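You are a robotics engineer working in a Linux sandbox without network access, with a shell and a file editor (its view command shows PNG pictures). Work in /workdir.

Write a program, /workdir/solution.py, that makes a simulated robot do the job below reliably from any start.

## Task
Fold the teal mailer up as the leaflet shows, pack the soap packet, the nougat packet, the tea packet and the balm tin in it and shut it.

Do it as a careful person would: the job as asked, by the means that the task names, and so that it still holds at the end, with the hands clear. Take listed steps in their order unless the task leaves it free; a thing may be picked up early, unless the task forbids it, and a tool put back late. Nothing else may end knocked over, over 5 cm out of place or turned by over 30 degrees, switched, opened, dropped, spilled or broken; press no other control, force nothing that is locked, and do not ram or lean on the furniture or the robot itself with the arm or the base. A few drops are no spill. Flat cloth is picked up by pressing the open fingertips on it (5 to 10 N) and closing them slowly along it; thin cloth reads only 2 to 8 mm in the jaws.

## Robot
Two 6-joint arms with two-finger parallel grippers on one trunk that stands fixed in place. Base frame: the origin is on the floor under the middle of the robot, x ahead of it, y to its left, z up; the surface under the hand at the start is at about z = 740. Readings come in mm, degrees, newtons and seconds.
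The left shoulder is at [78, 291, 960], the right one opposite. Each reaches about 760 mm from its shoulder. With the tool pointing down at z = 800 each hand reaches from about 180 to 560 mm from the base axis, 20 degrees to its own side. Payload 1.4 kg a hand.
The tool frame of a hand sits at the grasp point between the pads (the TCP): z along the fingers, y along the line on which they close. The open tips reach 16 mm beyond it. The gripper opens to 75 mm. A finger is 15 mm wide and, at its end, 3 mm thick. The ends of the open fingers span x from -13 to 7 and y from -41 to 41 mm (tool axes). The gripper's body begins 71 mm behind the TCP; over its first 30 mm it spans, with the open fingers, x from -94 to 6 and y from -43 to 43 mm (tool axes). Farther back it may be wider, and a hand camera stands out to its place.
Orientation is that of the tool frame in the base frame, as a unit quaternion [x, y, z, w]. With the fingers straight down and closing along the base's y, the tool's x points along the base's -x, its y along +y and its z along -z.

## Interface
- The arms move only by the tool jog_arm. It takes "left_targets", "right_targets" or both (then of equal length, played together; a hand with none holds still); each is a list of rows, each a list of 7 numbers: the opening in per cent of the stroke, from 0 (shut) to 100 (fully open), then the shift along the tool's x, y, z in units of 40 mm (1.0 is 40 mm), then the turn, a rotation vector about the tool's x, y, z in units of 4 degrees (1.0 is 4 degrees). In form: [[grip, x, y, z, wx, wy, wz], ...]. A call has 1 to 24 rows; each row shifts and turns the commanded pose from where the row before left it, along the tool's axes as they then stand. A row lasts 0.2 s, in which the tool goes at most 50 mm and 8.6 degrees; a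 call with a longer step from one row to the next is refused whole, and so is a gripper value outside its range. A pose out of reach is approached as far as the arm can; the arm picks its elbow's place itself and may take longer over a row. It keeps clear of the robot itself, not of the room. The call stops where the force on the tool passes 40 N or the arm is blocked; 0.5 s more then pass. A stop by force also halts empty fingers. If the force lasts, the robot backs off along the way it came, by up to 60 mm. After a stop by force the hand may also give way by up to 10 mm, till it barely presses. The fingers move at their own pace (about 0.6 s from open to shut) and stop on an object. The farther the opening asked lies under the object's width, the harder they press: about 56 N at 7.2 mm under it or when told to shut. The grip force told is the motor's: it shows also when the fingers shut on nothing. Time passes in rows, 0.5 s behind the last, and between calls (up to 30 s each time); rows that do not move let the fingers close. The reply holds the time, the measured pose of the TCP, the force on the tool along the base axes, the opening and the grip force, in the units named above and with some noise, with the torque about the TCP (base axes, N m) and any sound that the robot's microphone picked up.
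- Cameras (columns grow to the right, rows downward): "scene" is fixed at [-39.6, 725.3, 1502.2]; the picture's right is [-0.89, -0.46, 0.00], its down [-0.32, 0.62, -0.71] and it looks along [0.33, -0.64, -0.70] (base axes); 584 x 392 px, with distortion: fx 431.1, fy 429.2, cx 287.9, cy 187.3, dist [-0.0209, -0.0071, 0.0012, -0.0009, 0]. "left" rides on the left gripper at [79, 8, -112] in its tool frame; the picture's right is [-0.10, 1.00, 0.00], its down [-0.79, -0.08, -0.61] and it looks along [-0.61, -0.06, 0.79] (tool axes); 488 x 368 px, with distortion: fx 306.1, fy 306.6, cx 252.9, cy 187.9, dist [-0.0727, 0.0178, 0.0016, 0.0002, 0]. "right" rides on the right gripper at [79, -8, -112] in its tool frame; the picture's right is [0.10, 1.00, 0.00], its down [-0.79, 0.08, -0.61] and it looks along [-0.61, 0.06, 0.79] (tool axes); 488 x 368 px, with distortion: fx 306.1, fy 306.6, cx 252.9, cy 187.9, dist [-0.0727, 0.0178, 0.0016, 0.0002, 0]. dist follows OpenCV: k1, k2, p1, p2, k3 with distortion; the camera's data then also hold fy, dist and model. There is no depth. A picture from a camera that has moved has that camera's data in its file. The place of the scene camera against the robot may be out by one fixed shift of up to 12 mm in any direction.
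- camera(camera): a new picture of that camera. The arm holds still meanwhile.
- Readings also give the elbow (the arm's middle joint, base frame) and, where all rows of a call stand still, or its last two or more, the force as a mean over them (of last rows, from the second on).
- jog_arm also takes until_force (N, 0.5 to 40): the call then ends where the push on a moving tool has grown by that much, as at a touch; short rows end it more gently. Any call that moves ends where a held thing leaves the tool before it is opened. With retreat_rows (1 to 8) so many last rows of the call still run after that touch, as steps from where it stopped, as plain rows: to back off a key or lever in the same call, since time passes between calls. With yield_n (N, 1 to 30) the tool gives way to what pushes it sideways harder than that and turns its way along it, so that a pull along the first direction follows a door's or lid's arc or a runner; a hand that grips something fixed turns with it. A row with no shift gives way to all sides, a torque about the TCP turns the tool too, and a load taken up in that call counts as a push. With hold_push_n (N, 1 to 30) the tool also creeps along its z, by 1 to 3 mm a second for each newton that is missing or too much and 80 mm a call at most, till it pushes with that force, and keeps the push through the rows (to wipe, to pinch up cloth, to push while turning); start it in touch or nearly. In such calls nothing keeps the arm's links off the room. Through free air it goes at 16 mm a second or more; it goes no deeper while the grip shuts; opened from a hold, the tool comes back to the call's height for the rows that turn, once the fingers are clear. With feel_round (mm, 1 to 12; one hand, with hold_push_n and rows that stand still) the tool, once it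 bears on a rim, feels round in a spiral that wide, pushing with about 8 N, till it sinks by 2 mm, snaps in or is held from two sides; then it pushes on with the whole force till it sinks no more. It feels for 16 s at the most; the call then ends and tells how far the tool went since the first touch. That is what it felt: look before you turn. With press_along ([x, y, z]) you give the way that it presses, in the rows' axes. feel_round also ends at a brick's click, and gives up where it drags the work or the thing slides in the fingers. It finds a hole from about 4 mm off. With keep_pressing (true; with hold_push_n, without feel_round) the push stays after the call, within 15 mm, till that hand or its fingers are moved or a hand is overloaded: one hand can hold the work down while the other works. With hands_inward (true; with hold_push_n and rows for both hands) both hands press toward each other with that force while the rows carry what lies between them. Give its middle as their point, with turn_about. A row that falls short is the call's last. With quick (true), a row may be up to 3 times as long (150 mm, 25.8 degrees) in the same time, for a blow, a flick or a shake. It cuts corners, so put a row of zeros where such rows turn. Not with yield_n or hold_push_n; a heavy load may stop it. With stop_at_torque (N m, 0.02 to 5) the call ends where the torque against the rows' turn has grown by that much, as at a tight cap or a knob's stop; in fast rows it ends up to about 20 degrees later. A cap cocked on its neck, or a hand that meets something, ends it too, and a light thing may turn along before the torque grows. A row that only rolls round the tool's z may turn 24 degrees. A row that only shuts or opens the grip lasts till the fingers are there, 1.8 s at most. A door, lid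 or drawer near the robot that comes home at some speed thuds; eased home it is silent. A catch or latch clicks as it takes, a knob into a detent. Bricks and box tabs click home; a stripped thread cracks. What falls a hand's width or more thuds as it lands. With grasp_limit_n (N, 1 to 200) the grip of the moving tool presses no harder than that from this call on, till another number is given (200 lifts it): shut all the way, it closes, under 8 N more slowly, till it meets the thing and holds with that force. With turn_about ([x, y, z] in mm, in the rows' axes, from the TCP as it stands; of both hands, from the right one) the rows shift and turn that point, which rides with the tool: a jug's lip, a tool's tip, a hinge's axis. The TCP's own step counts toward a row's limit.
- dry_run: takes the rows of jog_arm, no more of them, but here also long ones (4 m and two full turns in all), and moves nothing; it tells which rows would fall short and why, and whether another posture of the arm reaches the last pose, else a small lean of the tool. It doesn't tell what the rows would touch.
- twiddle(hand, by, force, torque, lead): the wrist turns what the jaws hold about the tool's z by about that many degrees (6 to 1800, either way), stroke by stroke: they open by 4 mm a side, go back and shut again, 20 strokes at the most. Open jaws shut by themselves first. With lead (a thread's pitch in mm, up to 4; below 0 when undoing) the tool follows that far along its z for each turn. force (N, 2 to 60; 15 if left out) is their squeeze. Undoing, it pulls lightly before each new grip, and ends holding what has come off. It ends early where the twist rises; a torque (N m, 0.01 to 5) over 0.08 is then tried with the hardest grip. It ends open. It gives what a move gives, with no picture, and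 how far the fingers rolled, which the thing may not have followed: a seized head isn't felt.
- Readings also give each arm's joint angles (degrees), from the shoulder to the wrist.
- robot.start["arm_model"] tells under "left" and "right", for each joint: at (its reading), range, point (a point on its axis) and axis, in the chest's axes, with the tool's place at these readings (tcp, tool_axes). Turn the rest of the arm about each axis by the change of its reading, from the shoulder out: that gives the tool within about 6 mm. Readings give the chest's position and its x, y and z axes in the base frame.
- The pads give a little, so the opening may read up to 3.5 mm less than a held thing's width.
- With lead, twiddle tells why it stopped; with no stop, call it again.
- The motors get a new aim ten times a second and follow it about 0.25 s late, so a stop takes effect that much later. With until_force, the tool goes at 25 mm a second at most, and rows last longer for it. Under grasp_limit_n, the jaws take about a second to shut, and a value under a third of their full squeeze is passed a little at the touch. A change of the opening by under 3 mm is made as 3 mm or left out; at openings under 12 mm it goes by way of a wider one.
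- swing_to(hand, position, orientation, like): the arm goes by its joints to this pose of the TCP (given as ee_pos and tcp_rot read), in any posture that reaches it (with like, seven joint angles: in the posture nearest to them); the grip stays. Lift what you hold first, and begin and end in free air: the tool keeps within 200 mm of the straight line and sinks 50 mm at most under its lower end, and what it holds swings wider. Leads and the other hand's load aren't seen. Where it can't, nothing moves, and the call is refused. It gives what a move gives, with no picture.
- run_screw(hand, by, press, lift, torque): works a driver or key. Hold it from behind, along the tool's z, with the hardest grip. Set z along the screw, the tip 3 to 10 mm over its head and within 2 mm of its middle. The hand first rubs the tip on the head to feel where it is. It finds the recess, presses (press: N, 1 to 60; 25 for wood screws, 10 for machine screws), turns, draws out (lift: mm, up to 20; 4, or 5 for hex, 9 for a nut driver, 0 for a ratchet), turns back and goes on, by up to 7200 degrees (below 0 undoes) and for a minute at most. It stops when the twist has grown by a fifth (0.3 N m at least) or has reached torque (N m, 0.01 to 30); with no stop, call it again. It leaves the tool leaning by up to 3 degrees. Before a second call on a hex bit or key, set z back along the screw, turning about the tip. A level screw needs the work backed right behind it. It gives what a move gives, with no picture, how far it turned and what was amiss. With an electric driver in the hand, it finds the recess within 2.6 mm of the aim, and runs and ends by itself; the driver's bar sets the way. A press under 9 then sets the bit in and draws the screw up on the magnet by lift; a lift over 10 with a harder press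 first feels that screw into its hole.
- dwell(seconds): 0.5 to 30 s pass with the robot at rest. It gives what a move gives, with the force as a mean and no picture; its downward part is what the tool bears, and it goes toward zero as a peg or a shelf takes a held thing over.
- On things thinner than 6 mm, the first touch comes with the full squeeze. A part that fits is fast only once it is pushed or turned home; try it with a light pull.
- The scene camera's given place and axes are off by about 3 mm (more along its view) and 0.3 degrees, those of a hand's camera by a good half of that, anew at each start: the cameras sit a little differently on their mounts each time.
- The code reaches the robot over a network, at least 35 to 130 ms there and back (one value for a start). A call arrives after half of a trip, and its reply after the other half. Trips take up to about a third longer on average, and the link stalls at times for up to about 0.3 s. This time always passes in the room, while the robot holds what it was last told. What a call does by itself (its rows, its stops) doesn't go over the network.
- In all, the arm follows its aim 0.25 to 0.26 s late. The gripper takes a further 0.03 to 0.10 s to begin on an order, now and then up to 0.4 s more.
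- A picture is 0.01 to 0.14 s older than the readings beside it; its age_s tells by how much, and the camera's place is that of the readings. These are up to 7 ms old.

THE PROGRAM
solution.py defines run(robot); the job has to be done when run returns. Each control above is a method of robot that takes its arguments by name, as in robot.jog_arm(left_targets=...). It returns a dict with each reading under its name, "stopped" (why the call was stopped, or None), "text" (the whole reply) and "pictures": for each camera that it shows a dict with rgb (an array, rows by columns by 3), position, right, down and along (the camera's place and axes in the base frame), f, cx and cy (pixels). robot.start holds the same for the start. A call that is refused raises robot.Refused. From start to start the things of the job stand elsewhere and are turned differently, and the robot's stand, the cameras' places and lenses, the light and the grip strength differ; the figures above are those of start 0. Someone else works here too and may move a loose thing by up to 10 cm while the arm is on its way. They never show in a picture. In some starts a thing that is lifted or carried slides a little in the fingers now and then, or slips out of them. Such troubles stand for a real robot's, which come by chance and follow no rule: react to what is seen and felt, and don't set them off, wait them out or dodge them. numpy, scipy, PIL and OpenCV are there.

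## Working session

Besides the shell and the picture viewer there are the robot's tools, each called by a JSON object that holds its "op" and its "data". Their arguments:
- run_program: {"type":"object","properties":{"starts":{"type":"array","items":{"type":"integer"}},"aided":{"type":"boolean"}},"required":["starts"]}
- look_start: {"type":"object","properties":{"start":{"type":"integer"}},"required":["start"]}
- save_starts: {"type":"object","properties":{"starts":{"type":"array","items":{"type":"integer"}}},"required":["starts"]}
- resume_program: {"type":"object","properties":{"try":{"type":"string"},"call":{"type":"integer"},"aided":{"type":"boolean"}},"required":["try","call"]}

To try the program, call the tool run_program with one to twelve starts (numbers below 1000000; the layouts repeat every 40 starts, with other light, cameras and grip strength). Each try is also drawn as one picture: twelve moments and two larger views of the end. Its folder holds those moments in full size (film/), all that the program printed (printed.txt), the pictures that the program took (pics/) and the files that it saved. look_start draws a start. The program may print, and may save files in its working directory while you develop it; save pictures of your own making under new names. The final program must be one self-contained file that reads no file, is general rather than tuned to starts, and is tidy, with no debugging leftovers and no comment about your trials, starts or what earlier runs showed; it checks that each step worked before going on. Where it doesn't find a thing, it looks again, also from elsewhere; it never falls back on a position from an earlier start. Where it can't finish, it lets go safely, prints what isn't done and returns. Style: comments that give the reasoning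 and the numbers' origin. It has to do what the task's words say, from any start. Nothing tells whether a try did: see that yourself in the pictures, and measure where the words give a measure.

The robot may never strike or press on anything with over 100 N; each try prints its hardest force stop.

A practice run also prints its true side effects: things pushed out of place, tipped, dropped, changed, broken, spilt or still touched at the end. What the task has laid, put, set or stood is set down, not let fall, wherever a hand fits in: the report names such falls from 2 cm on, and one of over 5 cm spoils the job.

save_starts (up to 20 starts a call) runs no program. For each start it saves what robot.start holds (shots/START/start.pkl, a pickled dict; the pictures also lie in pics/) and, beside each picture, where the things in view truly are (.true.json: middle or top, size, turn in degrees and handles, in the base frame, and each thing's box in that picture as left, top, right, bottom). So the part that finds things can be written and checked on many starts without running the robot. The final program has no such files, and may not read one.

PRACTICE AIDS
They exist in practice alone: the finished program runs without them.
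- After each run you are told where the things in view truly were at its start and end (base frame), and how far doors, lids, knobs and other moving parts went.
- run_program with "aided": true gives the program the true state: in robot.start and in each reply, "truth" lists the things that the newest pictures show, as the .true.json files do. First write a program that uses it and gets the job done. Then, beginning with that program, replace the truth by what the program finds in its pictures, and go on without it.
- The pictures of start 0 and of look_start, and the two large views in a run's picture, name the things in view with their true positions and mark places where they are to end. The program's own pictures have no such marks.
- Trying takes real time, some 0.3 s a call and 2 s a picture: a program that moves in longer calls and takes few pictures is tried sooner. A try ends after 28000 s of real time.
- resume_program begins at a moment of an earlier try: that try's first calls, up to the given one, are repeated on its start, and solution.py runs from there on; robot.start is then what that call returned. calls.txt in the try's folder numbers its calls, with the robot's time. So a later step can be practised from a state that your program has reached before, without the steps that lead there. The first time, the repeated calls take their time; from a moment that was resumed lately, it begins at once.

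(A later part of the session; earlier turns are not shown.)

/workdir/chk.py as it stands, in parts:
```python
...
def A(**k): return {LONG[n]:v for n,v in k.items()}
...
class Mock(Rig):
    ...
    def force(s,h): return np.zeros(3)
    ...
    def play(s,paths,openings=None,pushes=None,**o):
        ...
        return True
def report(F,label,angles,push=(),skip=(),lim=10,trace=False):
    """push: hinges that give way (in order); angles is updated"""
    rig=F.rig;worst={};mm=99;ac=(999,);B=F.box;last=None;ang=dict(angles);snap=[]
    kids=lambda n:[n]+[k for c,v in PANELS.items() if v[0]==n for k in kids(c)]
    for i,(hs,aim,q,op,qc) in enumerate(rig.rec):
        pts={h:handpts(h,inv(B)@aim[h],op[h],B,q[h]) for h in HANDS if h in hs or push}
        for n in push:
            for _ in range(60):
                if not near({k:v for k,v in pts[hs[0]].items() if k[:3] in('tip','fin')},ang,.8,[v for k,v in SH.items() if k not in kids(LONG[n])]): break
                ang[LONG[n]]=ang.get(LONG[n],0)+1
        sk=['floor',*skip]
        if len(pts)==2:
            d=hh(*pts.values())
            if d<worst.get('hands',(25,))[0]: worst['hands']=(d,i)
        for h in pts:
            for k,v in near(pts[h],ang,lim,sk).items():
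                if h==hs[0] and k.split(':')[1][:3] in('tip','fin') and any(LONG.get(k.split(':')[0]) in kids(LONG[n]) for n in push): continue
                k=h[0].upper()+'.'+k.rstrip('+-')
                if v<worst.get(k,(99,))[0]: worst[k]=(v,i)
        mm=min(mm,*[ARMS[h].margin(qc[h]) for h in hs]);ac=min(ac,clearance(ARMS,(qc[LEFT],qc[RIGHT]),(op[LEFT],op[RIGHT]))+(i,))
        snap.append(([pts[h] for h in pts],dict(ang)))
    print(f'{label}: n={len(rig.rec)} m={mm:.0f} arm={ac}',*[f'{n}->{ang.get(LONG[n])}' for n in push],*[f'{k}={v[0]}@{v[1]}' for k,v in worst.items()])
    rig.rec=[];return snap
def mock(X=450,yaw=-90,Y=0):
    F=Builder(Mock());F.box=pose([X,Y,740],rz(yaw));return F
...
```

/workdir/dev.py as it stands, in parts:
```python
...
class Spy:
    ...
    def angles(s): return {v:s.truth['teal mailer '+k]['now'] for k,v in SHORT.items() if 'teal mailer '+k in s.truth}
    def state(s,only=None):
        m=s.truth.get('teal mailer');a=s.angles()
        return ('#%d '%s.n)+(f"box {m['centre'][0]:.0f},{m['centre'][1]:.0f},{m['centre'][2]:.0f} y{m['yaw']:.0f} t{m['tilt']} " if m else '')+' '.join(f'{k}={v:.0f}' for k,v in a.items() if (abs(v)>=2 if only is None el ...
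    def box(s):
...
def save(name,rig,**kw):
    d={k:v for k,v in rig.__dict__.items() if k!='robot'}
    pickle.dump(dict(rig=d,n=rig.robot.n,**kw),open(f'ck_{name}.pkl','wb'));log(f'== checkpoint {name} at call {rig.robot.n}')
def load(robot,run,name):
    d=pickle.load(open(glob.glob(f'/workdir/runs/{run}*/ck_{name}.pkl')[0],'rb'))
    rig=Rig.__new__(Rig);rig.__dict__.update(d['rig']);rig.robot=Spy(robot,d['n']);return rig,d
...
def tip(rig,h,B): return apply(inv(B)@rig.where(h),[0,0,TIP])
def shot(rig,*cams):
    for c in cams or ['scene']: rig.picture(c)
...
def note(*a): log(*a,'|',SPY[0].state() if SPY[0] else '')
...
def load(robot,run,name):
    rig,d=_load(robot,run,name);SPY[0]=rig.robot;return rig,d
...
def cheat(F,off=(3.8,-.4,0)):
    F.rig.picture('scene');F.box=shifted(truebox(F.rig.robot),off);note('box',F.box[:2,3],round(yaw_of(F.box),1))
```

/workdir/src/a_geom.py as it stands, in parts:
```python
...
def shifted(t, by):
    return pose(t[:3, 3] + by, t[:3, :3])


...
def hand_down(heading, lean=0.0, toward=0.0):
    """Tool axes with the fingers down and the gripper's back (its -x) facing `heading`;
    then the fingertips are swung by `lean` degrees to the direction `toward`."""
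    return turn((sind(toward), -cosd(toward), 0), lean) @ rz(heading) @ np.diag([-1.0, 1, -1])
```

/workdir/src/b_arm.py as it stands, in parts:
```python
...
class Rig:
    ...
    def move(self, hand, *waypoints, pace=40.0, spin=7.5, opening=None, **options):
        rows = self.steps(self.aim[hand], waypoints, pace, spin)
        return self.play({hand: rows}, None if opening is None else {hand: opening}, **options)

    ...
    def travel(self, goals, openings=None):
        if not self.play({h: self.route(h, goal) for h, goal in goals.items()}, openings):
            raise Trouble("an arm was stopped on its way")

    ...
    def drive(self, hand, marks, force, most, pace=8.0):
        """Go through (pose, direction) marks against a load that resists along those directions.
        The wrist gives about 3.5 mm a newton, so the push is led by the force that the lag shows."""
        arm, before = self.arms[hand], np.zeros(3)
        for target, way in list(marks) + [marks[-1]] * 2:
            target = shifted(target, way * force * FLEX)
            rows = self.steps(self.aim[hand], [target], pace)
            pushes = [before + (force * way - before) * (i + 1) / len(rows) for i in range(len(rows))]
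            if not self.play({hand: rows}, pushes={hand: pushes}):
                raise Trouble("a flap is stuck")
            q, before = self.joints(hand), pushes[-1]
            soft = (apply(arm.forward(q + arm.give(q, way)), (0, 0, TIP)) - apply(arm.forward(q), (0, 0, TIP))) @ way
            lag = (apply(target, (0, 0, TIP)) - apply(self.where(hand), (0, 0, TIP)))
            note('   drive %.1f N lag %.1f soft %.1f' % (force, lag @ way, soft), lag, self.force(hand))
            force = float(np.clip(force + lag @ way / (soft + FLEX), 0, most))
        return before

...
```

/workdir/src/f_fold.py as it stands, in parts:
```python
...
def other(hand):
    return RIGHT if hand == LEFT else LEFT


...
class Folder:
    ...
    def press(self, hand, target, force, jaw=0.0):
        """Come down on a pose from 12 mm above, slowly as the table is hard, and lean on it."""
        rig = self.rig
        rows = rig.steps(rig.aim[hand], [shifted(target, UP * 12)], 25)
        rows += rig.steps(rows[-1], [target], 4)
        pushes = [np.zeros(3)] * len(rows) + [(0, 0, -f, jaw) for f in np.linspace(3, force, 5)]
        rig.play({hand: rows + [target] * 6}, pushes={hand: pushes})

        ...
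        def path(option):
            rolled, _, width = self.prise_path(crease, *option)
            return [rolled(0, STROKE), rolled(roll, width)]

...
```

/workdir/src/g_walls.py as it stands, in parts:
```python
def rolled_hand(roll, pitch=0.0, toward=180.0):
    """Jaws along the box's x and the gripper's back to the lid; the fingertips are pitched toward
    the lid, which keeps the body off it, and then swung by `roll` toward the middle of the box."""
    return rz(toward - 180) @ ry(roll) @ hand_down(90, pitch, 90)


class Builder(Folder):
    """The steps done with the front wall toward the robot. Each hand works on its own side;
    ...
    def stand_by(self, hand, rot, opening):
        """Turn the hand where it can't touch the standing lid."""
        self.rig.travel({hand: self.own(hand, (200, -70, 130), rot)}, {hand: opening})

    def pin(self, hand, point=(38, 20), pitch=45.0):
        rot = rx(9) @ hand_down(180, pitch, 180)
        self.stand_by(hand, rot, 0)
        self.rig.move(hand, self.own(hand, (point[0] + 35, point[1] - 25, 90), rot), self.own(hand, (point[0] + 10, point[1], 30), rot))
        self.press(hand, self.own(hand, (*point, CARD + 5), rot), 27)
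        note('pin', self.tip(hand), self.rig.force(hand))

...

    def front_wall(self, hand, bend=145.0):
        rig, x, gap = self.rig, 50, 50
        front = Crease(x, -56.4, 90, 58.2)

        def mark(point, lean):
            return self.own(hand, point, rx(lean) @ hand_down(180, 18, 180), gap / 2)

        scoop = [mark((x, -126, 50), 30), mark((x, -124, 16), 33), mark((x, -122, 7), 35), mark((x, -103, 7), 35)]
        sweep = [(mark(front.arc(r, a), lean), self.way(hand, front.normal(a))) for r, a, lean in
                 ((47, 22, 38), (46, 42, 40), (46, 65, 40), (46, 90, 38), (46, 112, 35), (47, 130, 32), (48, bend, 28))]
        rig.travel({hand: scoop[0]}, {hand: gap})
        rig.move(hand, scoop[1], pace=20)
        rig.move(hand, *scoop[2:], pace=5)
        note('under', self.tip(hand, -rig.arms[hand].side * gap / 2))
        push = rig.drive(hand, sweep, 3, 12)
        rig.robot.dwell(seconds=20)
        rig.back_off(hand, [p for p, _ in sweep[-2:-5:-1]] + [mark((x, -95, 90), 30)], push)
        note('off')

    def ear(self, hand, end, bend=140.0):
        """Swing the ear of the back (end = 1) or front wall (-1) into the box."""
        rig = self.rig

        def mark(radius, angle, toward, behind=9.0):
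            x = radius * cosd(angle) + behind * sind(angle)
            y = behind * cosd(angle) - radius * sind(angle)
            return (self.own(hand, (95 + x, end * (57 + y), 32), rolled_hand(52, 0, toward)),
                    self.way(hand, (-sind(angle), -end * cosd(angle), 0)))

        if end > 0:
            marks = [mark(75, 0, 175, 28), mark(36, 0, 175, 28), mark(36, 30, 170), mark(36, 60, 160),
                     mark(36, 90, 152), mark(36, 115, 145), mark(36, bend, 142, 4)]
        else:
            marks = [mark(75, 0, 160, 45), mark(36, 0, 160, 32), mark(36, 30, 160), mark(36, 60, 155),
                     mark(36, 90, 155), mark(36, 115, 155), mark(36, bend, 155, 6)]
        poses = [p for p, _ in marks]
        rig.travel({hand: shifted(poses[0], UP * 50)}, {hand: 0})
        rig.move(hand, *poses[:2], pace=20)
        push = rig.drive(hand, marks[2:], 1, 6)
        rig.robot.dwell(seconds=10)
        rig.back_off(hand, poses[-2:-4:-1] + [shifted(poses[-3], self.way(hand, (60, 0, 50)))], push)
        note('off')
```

```bash
cd /workdir; python - <<'EOF'
s=open('src/g_walls.py').read()
i=s.index("    def pin(");j=s.index("    def front_wall")
s=s[:i]+'''    def pin(self, hand, point=(-2, 0), gap=50.0, pitch=40.0, tilt=0.0):
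        """Press the floor down from the side. Two spread fingertips also keep it from turning."""
        rot, (x, y) = rx(tilt) @ hand_down(180, pitch, 180), point
        self.stand_by(hand, rot, gap)
        self.rig.move(hand, self.own(hand, (x + 60, -12, 100), rot), self.own(hand, (x + 10, y / 2, 50), rot))
        self.press(hand, self.own(hand, (x, y, CARD + 5), rot), 28)
        note('pin', self.tip(hand), self.rig.force(hand))

    def unpin(self, hand):
        rig = self.rig
        rig.play({hand: [rig.aim[hand]] * 2})
        rig.move(hand, *(shifted(rig.aim[hand], self.way(hand, by)) for by in ((10, -5, 50), (40, -15, 95), (170, -50, 120))),
                 pace=30)

'''+s[j:]
s=s.replace("self.rig, 50, 50","self.rig, 18, 30").replace("hand_down(180, 18, 180), gap / 2)","hand_down(180, 42, 180), gap / 2)")
s=s.replace("mark((x, -122, 7), 35), mark((x, -103, 7), 35)]","mark((x, -122, 10), 35), mark((x, -103, 10), 35)]").replace("mark((x, -124, 16), 33)","mark((x, -124, 18), 33)")
s=s.replace("(46, 90, 38), (46, 112, 35), (47, 130, 32), (48, bend, 28))","(46, 90, 40), (46, 112, 40), (47, 130, 40), (48, bend, 40))")
s=s.replace("        rig.travel({hand: scoop[0]}, {hand: gap})\n        rig.move(hand, scoop[1], pace=20)\n        rig.move(hand, *scoop[2:], pace=5)\n        note('under', self.tip(hand, -rig","        self.pin(other(hand), (22, 20), 0, 47, 10)\n        rig.travel({hand: scoop[0]}, {hand: gap})\n        rig.move(hand, scoop[1], pace=20)\n        rig.move(hand, *scoop[2:], pace=5)\n        note('under', self.tip(hand, -rig")
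s=s.replace("[mark((x, -95, 90), 30)], push)\n","[mark((x + 20, -95, 90), 30)], push)\n        self.unpin(other(hand))\n")
s=s.replace("mark(36,","mark(39,")
open('src/g_walls.py','w').write(s)
s=open('src/b_arm.py').read()
s=s.replace("note('   drive %.1f N lag %.1f soft %.1f' % (force, lag @ way, soft), lag, self.force(hand))","note('   d %.1f' % force, lag.round())")
open('src/b_arm.py','w').write(s)
s=open('chk.py').read()
s=s.replace("def report(F,label,angles,push=(),skip=(),lim=10,trace=False):","def report(F,label,angles,push=(),skip=(),lim=10,by=LEFT):").replace("pts[hs[0]].items()","pts[by].items()").replace("if h==hs[0] and","if h==by and")
open('chk.py','w').write(s)
s=open('dev.py').read()
s=s.replace("""(f"box {m['centre'][0]:.0f},{m['centre'][1]:.0f},{m['centre'][2]:.0f} y{m['yaw']:.0f} t{m['tilt']} " if m else '')+' '.join(f'{k}={v:.0f}' for k,v in a.items() if (abs(v)>=2 if only is None else k in only))""","""s.delta(dict(a,**(dict(x=m['centre'][0],y=m['centre'][1],yaw=m['yaw'],tilt=m['tilt']) if m else {})))
    seen={}
    def delta(s,a):
        ch={k:v for k,v in a.items() if abs(v-s.seen.get(k,0))>=1.5};s.seen.update(ch);return ' '.join(f'{k}={v:.0f}' for k,v in ch.items())""")
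open('dev.py','w').write(s)
EOF
cat > t2.py <<'EOF'
from chk import *
F=mock(435);a=A(B=85,F=21,T=15);F.stand_by(LEFT,hand_down(180),50);F.rig.rec=[]
F.front_wall(LEFT);report(F,'front',a,['F']);a.update(A(F=85))
F.stand_by(LEFT,rolled_hand(52,0,160),0);F.pin(RIGHT);report(F,'sb',a)
F.ear(LEFT,1);s=report(F,'lbe',a,['lbe']);a.update(A(lbe=85))
F.ear(LEFT,-1);s2=report(F,'lfe',a,['lfe'])
EOF
python t2.py
cat > solution.py <<'EOF'
import sys; sys.path.insert(0,'/workdir')
from dev import *
@guarded
def run(robot):
    rig,d=load(robot,'036','turned');spy=rig.robot;F=Builder(rig);F.box=d['B']
    F.front_wall(LEFT)
    F.stand_by(LEFT,rolled_hand(52,0,160),0);cheat(F);save('front',rig,B=F.box)
    assert spy.angles()['F']>60
    F.pin(RIGHT);F.ear(LEFT,1);F.ear(LEFT,-1);F.stand_by(LEFT,hand_down(150,20,150),0);cheat(F);shot(rig,LEFT);save('ears',rig,B=F.box)
EOF
```

```text
front: n=94 m=10 arm=(63, 'g+', 'back', 83) F->155 R.lid:rail=6@25 R.rw:rail=6@24 R.F:rail=0@67 R.rfe:rail=5@67 R.F:fin=3@70 hands=19@72
sb: n=39 m=31 arm=(173, 'f-', 'g+', 29) R.T:wrist=0@28 R.lid:fin=7@30 R.F:fin=7@32 R.B:fin=7@32
lbe: n=45 m=35 arm=(109, 'f-', 'back', 32) lbe->142 R.F:fin=7@0 R.B:fin=7@0 R.lid:fin=7@0 R.T:wrist=5@0 L.lw:fin=8@32 L.lw:rail=9@32
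lfe: n=39 m=32 arm=(90, 'f-', 'back', 26) lfe->144 R.F:fin=7@0 R.B:fin=7@0 R.lid:fin=7@0 R.T:wrist=5@0 L.lbe:fin=7@30 L.F:fin=9@26
```

```bash
cd /workdir; ls; wc -l src/*.py dev.py chk.py; cat solution.py; cat dev.py
```

```text
__pycache__
cal0.pkl
cal0.py
cal1.py
cam.py
chk.py
coll.npy
collset.pkl
dev.py
dry.pkl
exp.py
fit0.py
fitbody.py
fitcoll.py
fitcoll2.py
geo0.py
kin.py
last.sh
lib.py
mont.py
pics
rect.py
runs
shots
solution.py
src
start0
stiff.py
t1.py
t2.py
tr.py
truepose.npy
v
   98 src/a_geom.py
  267 src/b_arm.py
   45 src/c_view.py
  117 src/d_blank.py
   47 src/e_model.py
  148 src/f_fold.py
   92 src/g_walls.py
   95 dev.py
  133 chk.py
 1042 total
import sys; sys.path.insert(0,'/workdir')
from dev import *
@guarded
def run(robot):
    rig,d=load(robot,'036','turned');spy=rig.robot;F=Builder(rig);F.box=d['B']
    F.front_wall(LEFT)
    F.stand_by(LEFT,rolled_hand(52,0,160),0);cheat(F);save('front',rig,B=F.box)
    assert spy.angles()['F']>60
    F.pin(RIGHT);F.ear(LEFT,1);F.ear(LEFT,-1);F.stand_by(LEFT,hand_down(150,20,150),0);cheat(F);shot(rig,LEFT);save('ears',rig,B=F.box)
"""dev harness: loads src/*.py into one namespace, logs, checkpoints"""
import glob,pickle,os,time,traceback
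for _f in sorted(glob.glob('/workdir/src/*.py')): exec(compile(open(_f).read(),_f,'exec'))
np.set_printoptions(precision=1,suppress=True,linewidth=200)
def log(*a):
    with open('log.txt','a') as f: print(*a,file=f)
SHORT={'front wall':'F','back wall':'B','lid':'lid','tuck flap':'T','left front ear':'lfe','right front ear':'rfe','left back ear':'lbe','right back ear':'rbe','left outer wall':'lo','left wall top':'lt','left inner wall':'li','right outer wall':'ro','right wall top':'rt','right inner wall':'ri','left lid wing':'lw','right lid wing':'rw'}
class Spy:
    def __init__(s,robot,n=0):
        s.robot=robot;s.Refused=robot.Refused;s.start=dict(robot.start);s.n=n;s.truth={};s.see(robot.start);s.t=0
    def see(s,r):
        s.truth={t['name']:t for t in r.get('truth',[])}
    def __getattr__(s,name):
        def call(**kw):
            r=getattr(s.robot,name)(**kw);s.n+=1;s.see(r);s.t=r.get('time',s.t)
            if r.get('stopped'): log('   #%d stopped: %s'%(s.n,r['stopped']))
            for l in r['text'].split('\n'):
                if any(w in l for w in('sound','short','heard','click','thud','microphone')): log('   #%d'%s.n,l[:200])
            return r
        return call
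    def angles(s): return {v:s.truth['teal mailer '+k]['now'] for k,v in SHORT.items() if 'teal mailer '+k in s.truth}
    def state(s,only=None):
        m=s.truth.get('teal mailer');a=s.angles()
        return ('#%d '%s.n)+s.delta(dict(a,**(dict(x=m['centre'][0],y=m['centre'][1],yaw=m['yaw'],tilt=m['tilt']) if m else {})))
    seen={}
    def delta(s,a):
        ch={k:v for k,v in a.items() if abs(v-s.seen.get(k,0))>=1.5};s.seen.update(ch);return ' '.join(f'{k}={v:.0f}' for k,v in ch.items())
    def box(s):
        m=s.truth['teal mailer'];return pose([*m['centre'][:2],740],rz(m['yaw']))
def save(name,rig,**kw):
    d={k:v for k,v in rig.__dict__.items() if k!='robot'}
    pickle.dump(dict(rig=d,n=rig.robot.n,**kw),open(f'ck_{name}.pkl','wb'));log(f'== checkpoint {name} at call {rig.robot.n}')
def load(robot,run,name):
    d=pickle.load(open(glob.glob(f'/workdir/runs/{run}*/ck_{name}.pkl')[0],'rb'))
    rig=Rig.__new__(Rig);rig.__dict__.update(d['rig']);rig.robot=Spy(robot,d['n']);return rig,d
def tipT(B,p,R): return B@pose(np.array(p,float)-R@[0,0,TIP],R)
def tip(rig,h,B): return apply(inv(B)@rig.where(h),[0,0,TIP])
def shot(rig,*cams):
    for c in cams or ['scene']: rig.picture(c)
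def relocate(rig,h,B):
    v=rig.picture(h);f=fit_camera(v,inv(B)@v.place,(30,20,12,8,5,3,3))
    Bn=v.place@inv(f[0]);p=apply(inv(Bn)@rig.where(h),[0,0,TIP]);w=apply(Bn,[p[0],p[1],0])
    R=rz(yaw_of(Bn));return pose([*(w-R@[p[0],p[1],0])[:2],740],R)
def ptT(B,p,R,pt): return B@pose(np.array(p,float)-R@np.array(pt,float),R)
def ptat(rig,h,B,pt): return apply(inv(B)@rig.where(h),pt)
def leanof(rig,h,B):
    z=(inv(B)@rig.where(h))[:3,2];return np.degrees([np.arctan2(z[0],-z[2]),np.arctan2(z[1],-z[2])])
def segd(a0,a1,b0,b1):
    u=a1-a0;v=b1-b0;w=a0-b0
    a=(u*u).sum(-1)+1e-9;b=(u*v).sum(-1);c=(v*v).sum(-1)+1e-9;d=(u*w).sum(-1);e=(v*w).sum(-1)
    s=np.clip((b*e-c*d)/(a*c-b*b+1e-6),0,1);t=np.clip((b*s+e)/c,0,1);s=np.clip((b*t-d)/a,0,1)
    return np.linalg.norm(w+s[...,None]*u-t[...,None]*v,axis=-1)
CAPN=['motor','back','front','cam','brk','rail','f+','f-','g+','g-','fore','wrist','w2']
def capsules(arm,q,op):
    T,P,A=arm.chain(q);s=arm.side;o=op/2
    C=np.array([[-44,0,-170,-44,0,-110,34],[-80,-28,-87,-80,28,-87,17],[-10,-28,-87,-10,28,-87,17],[85,-8,-112,85,8,-112,24],[0,0,-110,70,0,-120,14],[-44,-45,-95,-44,45,-95,14],
     [0,o+2,12,0,o+12,-60,7],[0,-o-2,12,0,-o-12,-60,7],[0,o+2,12,-80,o+12,-58,7],[0,-o-2,12,-80,-o-12,-58,7]],float)
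    return np.r_[apply(T,C[:,:3]),P[2:5]],np.r_[apply(T,C[:,3:6]),P[3:6]],np.r_[C[:,6],40,50,30]
def clearance(arms,q,op=(0,0)):
    a0,a1,ra=capsules(arms[LEFT],q[0],op[0]);b0,b1,rb=capsules(arms[RIGHT],q[1],op[1])
    d=segd(a0[:,None],a1[:,None],b0[None],b1[None])-ra[:,None]-rb;i,j=np.unravel_index(d.argmin(),d.shape)
    return round(d.min()),CAPN[i],CAPN[j]
def offline(i=15):
    st=pickle.load(open(f'/workdir/shots/{i}/start.pkl','rb'));return {h:Arm(st,h) for h in HANDS}
def ik(arm,T,push=None):
    az=np.degrees(np.arctan2(T[1,3]-300*arm.side,T[0,3]-60));best=None
    for roll in (0,-80,80):
        c,q,m=arm.command_for(T,np.array([-az,30,90,60,90,roll]),push)
        if m<.5: return q
def guarded(f):
    def run(robot):
        t=time.time()
        try: f(robot)
        except Exception: log(traceback.format_exc()[-500:])
        log('wall %.0f'%(time.time()-t))
    return run
SPY=[None]
def note(*a): log(*a,'|',SPY[0].state() if SPY[0] else '')
_load=load
def load(robot,run,name):
    rig,d=_load(robot,run,name);SPY[0]=rig.robot;return rig,d
def fresh(robot):
    SPY[0]=Spy(robot);return Rig(SPY[0])
def truebox(spy):
    m=spy.truth['teal mailer'];B=pose([*m['centre'][:2],740],rz(m['yaw']));P=[];Q=[]
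    for k,t in spy.truth.items():
        for nm,x in(('left outer wall',-98.3),('right outer wall',98.3)):
            if k.endswith(nm): P.append([x,0]);Q.append(t['pivot'][:2])
        for nm,y in(('front wall',-56.4),('back wall',56.4)):
            if k.endswith(nm): P.append([0,y]);Q.append(t['pivot'][:2])
    P=np.array(P+[[0,0]],float);Q=np.array(Q+[m['centre'][:2]])
    f=lambda x:np.r_[(P@rz(x[2])[:2,:2].T+x[:2]-Q).ravel(),x[2]-m['yaw']]
    x=least_squares(f,[*m['centre'][:2],m['yaw']]).x;return pose([x[0],x[1],740],rz(x[2]))
def cheat(F,off=(3.8,-.4,0)):
    F.rig.picture('scene');F.box=shifted(truebox(F.rig.robot),off);note('box',F.box[:2,3],round(yaw_of(F.box),1))
```

```bash
cd /workdir; cat src/a_geom.py src/b_arm.py
```

```text
import numpy as np
import cv2
from scipy.optimize import least_squares
from scipy.spatial.transform import Rotation

LEFT, RIGHT = "left", "right"
HANDS = (LEFT, RIGHT)


class Trouble(Exception):
    """A step could not be done, or did not hold."""


# ---------------------------------------------------------------- geometry

def unit(v):
    v = np.asarray(v, float)
    return v / np.linalg.norm(v)


def turn(axis, degrees):
    """Rotation matrix about a unit axis."""
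    x, y, z = axis
    k = np.array([[0, -z, y], [z, 0, -x], [-y, x, 0.0]])
    a = np.radians(degrees)
    return np.eye(3) + np.sin(a) * k + (1 - np.cos(a)) * k @ k


def rx(degrees):
    return turn((1, 0, 0), degrees)


def ry(degrees):
    return turn((0, 1, 0), degrees)


def rz(degrees):
    return turn((0, 0, 1), degrees)


def from_rotvec(degrees):
    angle = np.linalg.norm(degrees)
    return turn(np.asarray(degrees) / angle, angle) if angle > 1e-9 else np.eye(3)


def rotvec(rot):
    return np.degrees(cv2.Rodrigues(np.ascontiguousarray(rot))[0].ravel())


def pose(position=(0, 0, 0), rot=np.eye(3)):
    t = np.eye(4)
    t[:3, :3], t[:3, 3] = rot, position
    return t


def inv(t):
    return pose(-t[:3, :3].T @ t[:3, 3], t[:3, :3].T)


def apply(t, points):
    return np.asarray(points, float) @ t[:3, :3].T + t[:3, 3]


def shifted(t, by):
    return pose(t[:3, 3] + by, t[:3, :3])


def wrap(degrees):
    return (degrees + 180) % 360 - 180


def yaw_of(t):
    return np.degrees(np.arctan2(t[1, 0], t[0, 0]))


def cosd(a):
    return np.cos(np.radians(a))


def sind(a):
    return np.sin(np.radians(a))


def blend(a, b, share):
    """The pose that share of the way from a to b."""
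    spin = rotvec(a[:3, :3].T @ b[:3, :3])
    return pose(a[:3, 3] + share * (b[:3, 3] - a[:3, 3]), a[:3, :3] @ from_rotvec(spin * share))


def apart(a, b):
    """Distance (mm) and angle (degrees) between two poses."""
    return np.linalg.norm(a[:3, 3] - b[:3, 3]), np.linalg.norm(rotvec(a[:3, :3].T @ b[:3, :3]))


def hand_down(heading, lean=0.0, toward=0.0):
    """Tool axes with the fingers down and the gripper's back (its -x) facing `heading`;
    then the fingertips are swung by `lean` degrees to the direction `toward`."""
    return turn((sind(toward), -cosd(toward), 0), lean) @ rz(heading) @ np.diag([-1.0, 1, -1])
# -------------------------------------------------------------------- arms

JOINTS = [0, 1, 3, 4, 5, 6]     # the third of the seven listed joints is a fixed dummy
TIP = 16.0                      # the fingertips reach this far beyond the TCP
STROKE = 75.0
# Degrees by which each joint yields per N m of gravity load without its motor
# noticing, and rough link masses (kg) for that load; both fitted to camera measurements.
SAG = np.array([0.0, 0.06, 0.12, 0.7, 0.5, 0.0])
MASSES = (1.2, 1.0, 0.45, 0.4, 0.9)
# The motors hold their aim like springs (N m per radian, from force against lag).
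STIFFNESS = np.array([80.0, 80.0, 80.0, 11.0, 10.0, 10.0])
FLEX = 0.6                      # mm a newton by which links and gears give unseen by the motors
# Corners of the gripper's body and the hand camera (tool frame). They must keep out of the
# plate that carries the arms, which with the robot's own margin reaches to x = 188.
HULL = np.array([(x, y, z) for x in (-94, 6) for y in (-43, 43) for z in (-71, -101)] + [(95, 0, -112)]
                + [(-44 + x, y, -170) for x, y in ((34, 0), (-34, 0), (0, 34), (0, -34))], float)
PLATE_FRONT, PLATE_BOTTOM, PLATE_TOP = 188.0, 790.0, 905.0


class Arm:
    """Kinematics of one arm, with the joint offsets that separate its readings from the truth."""

    def __init__(self, start, hand):
        model = start["arm_model"][hand]
        chest = np.array(start["chest position"], float)
        self.hand = hand
        self.side = 1 if hand == LEFT else -1
        self.rest = np.array(model["at"], float)[JOINTS]
        self.low, self.high = np.array(model["range"], float)[JOINTS].T
        self.points = np.array(model["point"], float)[JOINTS] + chest
        self.axes = np.array([unit(a) for a in np.array(model["axis"])[JOINTS]])
        tool = Rotation.from_matrix(np.array(model["tool_axes"]).T).as_matrix()
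        self.tool = pose(np.array(model["tcp"]) + chest, tool)
        self.offsets = np.zeros(6)
        self.mount = np.eye(4)      # error of the camera's seat on the hand

    def chain(self, q):
        """Tool pose, and a point and the axis of each joint, at joint angles q."""
        rot, shift = np.eye(3), np.zeros(3)
        points, axes = np.empty((6, 3)), np.empty((6, 3))
        for i in range(6):
            points[i], axes[i] = rot @ self.points[i] + shift, rot @ self.axes[i]
            rot = rot @ turn(self.axes[i], q[i] - self.rest[i])
            shift = points[i] - rot @ self.points[i]
        return pose(shift, rot) @ self.tool, points, axes

    def forward(self, q):
        return self.chain(q)[0]

    def solve(self, target, q):
        """Joint angles nearest to q for a tool pose, and the miss in mm (1 degree counts 3.5 mm)."""
        q = np.array(q, float)
        for _ in range(40):
            tool, points, axes = self.chain(q)
            spin = np.radians(rotvec(target[:3, :3] @ tool[:3, :3].T))
            miss = np.r_[target[:3, 3] - tool[:3, 3], 200 * spin]
            if np.linalg.norm(miss) < 0.05:
                break
            jac = np.vstack([np.cross(axes, tool[:3, 3] - points).T, 200 * axes.T])
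            step = np.degrees(np.linalg.solve(jac.T @ jac + 25 * np.eye(6), jac.T @ miss))
            q = np.clip(q + step * min(1, 20 / np.abs(step).max()), self.low, self.high)
        return q, np.linalg.norm(miss)

    def sag(self, q):
        tool, points, axes = self.chain(q)
        centres = [(points[1] + points[2]) / 2, (points[2] + points[3]) / 2, points[3], points[4],
                   apply(tool, (-40, 0, -110))]
        torque = np.zeros(6)
        for centre, mass, carried_by in zip(centres, MASSES, (2, 3, 3, 4, 6)):
            moment = np.cross(centre - points[:carried_by], (0, 0, -9.81e-3 * mass))
            torque[:carried_by] += (moment * axes[:carried_by]).sum(1)
        return SAG * torque

    def error(self, q):
        """The rigid motion that takes the pose read at q to the true one."""
        return self.forward(q + self.offsets + self.sag(q)) @ inv(self.forward(q))

    def give(self, q, push):
        """Degrees by which the joints lag their aim while the tool exerts `push`: a force in the
        base frame, at the fingertips or at the place along the jaws' line that a fourth number gives."""
        tool, points, axes = self.chain(q)
        at = apply(tool, (0, push[3] if len(push) > 3 else 0, TIP))
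        torque = np.cross(axes, at - points) @ push[:3] / 1000
        return np.degrees(torque / STIFFNESS)

    def command_for(self, target, q, push=None):
        """The pose to ask for so that the tool truly comes to `target` and pushes there with the
        force `push`; the joint angles asked; the miss."""
        bias = self.offsets + self.sag(q)
        true_q, miss = self.solve(target, q + bias)
        q = true_q - self.offsets - self.sag(true_q - bias)
        if push is not None:
            q = q + self.give(q, push)
        return self.forward(q), q, miss

    def posture(self, target):
        """Joint angles for a true pose, whatever the arm's present ones; None if out of reach."""
        bearing = np.degrees(np.arctan2(target[1, 3] - self.points[0, 1], target[0, 3] - self.points[0, 0]))
        for roll in (0, -80, 80):
            _, q, miss = self.command_for(target, np.array([-bearing, 40, 85, 45, 90, roll]))
            if miss < 0.5:
                return q
        return None

    def margin(self, q):
        """Degrees left to the nearest joint limit. The elbow is straight at 14, not at its limit."""
        return min((q - self.low).min(), (self.high - q).min(), q[2] - 24)


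class Rig:
    """The robot's controls in terms of true tool poses."""

    def __init__(self, robot):
        self.robot = robot
        self.reading = robot.start
        self.arms = {h: Arm(robot.start, h) for h in HANDS}
        self.command = {h: self.read_pose(h) for h in HANDS}
        self.opening = {h: self.reading[h + "_opening"] for h in HANDS}
        self.aim = {h: self.where(h) for h in HANDS}

    def read_pose(self, hand):
        rot = Rotation.from_quat(self.reading[hand + "_tcp_rot"]).as_matrix()
        return pose(self.reading[hand + "_ee_pos"], rot)

    def joints(self, hand):
        return np.array(self.reading[hand + "_joint angles"], float)[JOINTS]

    def where(self, hand):
        return self.arms[hand].error(self.joints(hand)) @ self.read_pose(hand)

    def force(self, hand):
        return np.array(self.reading[hand + "_force"], float)

    def gap(self, hand):
        return self.reading[hand + "_opening"]

    @staticmethod
    def steps(first, waypoints, pace=40.0, spin=7.5):
        """One pose a row along straight legs; a row may take 50 mm and 8.6 degrees at the most."""
        rows = []
        for point in waypoints:
            distance, angle = apart(first, point)
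            count = max(1, int(np.ceil(max(distance / pace, angle / spin) - 1e-6)))
            rows += [blend(first, point, (i + 1) / count) for i in range(count)]
            first = point
        return rows

    def trace(self, hand, rows, q=None, pushes=None):
        """Commands and joint angles for true poses, or None where the arm can't follow them."""
        arm = self.arms[hand]
        q = self.joints(hand) if q is None else q
        commands, angles = [], []
        for i, row in enumerate(rows):
            command, q, miss = arm.command_for(row, q, None if pushes is None else pushes[min(i, len(pushes) - 1)])
            x, _, z = apply(command, HULL).T
            if miss > 0.5 or arm.margin(q) < 0.5 or ((x < PLATE_FRONT) & (z > PLATE_BOTTOM) & (z < PLATE_TOP)).any():
                return None
            commands.append(command)
            angles.append(q)
        return commands, angles

    def play(self, paths, openings=None, pushes=None, **options):
        """Run true poses, one a row, for one hand or both. False if the call was stopped."""
        count = max(len(p) for p in paths.values())
        plan = {}
        for hand, path in paths.items():
            path = list(path) + [path[-1]] * (count - len(path))
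            traced = self.trace(hand, path, pushes=(pushes or {}).get(hand))
            if traced is None:
                raise Trouble(f"the {hand} arm can't reach where it has to go")
            gaps = list(np.atleast_1d((openings or {}).get(hand, self.opening[hand])))
            plan[hand] = path, [self.command[hand]] + traced[0], gaps + [gaps[-1]] * (count - len(gaps))
        rows = {hand: [] for hand in plan}
        for i in range(count):
            # A change of push moves the command too, which can make a row longer than allowed.
            parts = max(len(self.steps(c[i], [c[i + 1]], 49, 8.4)) for _, c, _ in plan.values())
            for hand, (_, commands, gaps) in plan.items():
                marks = [blend(commands[i], commands[i + 1], k / parts) for k in range(parts + 1)]
                for a, b in zip(marks, marks[1:]):
                    step = inv(a) @ b
                    rows[hand].append([float(np.clip(100 * gaps[i] / STROKE, 0, 100)),
                                       *(step[:3, 3] / 40).tolist(), *(rotvec(step[:3, :3]) / 4).tolist()])
        for hand, (path, commands, gaps) in plan.items():
            self.command[hand], self.aim[hand], self.opening[hand] = commands[-1], path[-1], gaps[-1]
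        for first in range(0, len(rows[hand]), 24):
            self.reading = self.robot.jog_arm(**{h + "_targets": r[first:first + 24] for h, r in rows.items()},
                                              **options)
            if self.reading["stopped"] or "out of reach" in self.reading["text"]:
                for hand in plan:
                    self.command[hand], self.aim[hand] = self.read_pose(hand), self.where(hand)
                return False
        return True

    def move(self, hand, *waypoints, pace=40.0, spin=7.5, opening=None, **options):
        rows = self.steps(self.aim[hand], waypoints, pace, spin)
        return self.play({hand: rows}, None if opening is None else {hand: opening}, **options)

    def ease(self, hand, waypoints, pushes=None):
        """The least joint margin along these poses; -1 if the arm can't take them all."""
        q = self.arms[hand].posture(waypoints[0])
        traced = None if q is None else self.trace(hand, waypoints, q, pushes)
        return -1 if traced is None else min(self.arms[hand].margin(q) for q in traced[1])

    def route(self, hand, goal):
        """Rows to a pose in free air. The position goes straight, but the turn follows the joints,
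        since the shortest turn may lie beyond the wrist's range."""
        arm, start = self.arms[hand], self.aim[hand]
        first, last = self.joints(hand), arm.posture(goal)
        if last is None:
            raise Trouble(f"the {hand} arm can't reach where it has to go")
        count = int(max(np.abs(last - first).max() / 6.5, apart(start, goal)[0] / 36, apart(start, goal)[1] / 6.5)) + 1
        shares = np.arange(1, count + 1) / count
        swung = [arm.error(q) @ arm.forward(q) for q in first + shares[:, None] * (last - first)]
        straight = [pose(blend(start, goal, s)[:3, 3], t[:3, :3]) for s, t in zip(shares, swung)]
        if self.trace(hand, straight) is not None:
            return straight
        return [shifted(t, (0, 0, max(0, s[2, 3] - t[2, 3]))) for s, t in zip(straight, swung)]

    def travel(self, goals, openings=None):
        if not self.play({h: self.route(h, goal) for h, goal in goals.items()}, openings):
            raise Trouble("an arm was stopped on its way")

    def settle(self, hand, target, rounds=2, most=25.0):
        """Make up for the lag that friction and load leave between the aim and the hand."""
        for _ in range(rounds):
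            lag = apply(target, (0, 0, TIP)) - apply(self.where(hand), (0, 0, TIP))
            lead = self.aim[hand][:3, 3] + lag - target[:3, 3]
            if np.linalg.norm(lag) < 1.2 or np.linalg.norm(lead) > most:
                break
            self.play({hand: [shifted(self.aim[hand], lag)] * 2})

    def drive(self, hand, marks, force, most, pace=8.0):
        """Go through (pose, direction) marks against a load that resists along those directions.
        The wrist gives about 3.5 mm a newton, so the push is led by the force that the lag shows."""
        arm, before = self.arms[hand], np.zeros(3)
        for target, way in list(marks) + [marks[-1]] * 2:
            target = shifted(target, way * force * FLEX)
            rows = self.steps(self.aim[hand], [target], pace)
            pushes = [before + (force * way - before) * (i + 1) / len(rows) for i in range(len(rows))]
            if not self.play({hand: rows}, pushes={hand: pushes}):
                raise Trouble("a flap is stuck")
            q, before = self.joints(hand), pushes[-1]
            soft = (apply(arm.forward(q + arm.give(q, way)), (0, 0, TIP)) - apply(arm.forward(q), (0, 0, TIP))) @ way
            lag = (apply(target, (0, 0, TIP)) - apply(self.where(hand), (0, 0, TIP)))
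            note('   d %.1f' % force, lag.round())
            force = float(np.clip(force + lag @ way / (soft + FLEX), 0, most))
        return before

    def back_off(self, hand, waypoints, push, pace=15.0):
        """Leave a loaded pose, dropping the push over the first rows."""
        rows = self.steps(self.aim[hand], waypoints, pace)
        self.play({hand: rows}, pushes={hand: [push * share for share in (0.75, 0.5, 0.25, 0)]})

    def move_both(self, waypoints, pace=40.0, spin=7.5, openings=None):
        return self.play({h: self.steps(self.aim[h], w, pace, spin) for h, w in waypoints.items()}, openings)

    def grip(self, hand, opening, **options):
        return self.play({hand: [self.aim[hand]]}, {hand: opening}, **options)

    def picture(self, camera):
        data = self.robot.camera(camera=camera)["pictures"][camera]
        view = View(data, camera)
        if camera in HANDS:
            view.q, view.tool = self.joints(camera), self.read_pose(camera)
            view.seat = inv(view.tool) @ view.place
            view.place = self.where(camera) @ view.seat @ self.arms[camera].mount
        return view
```

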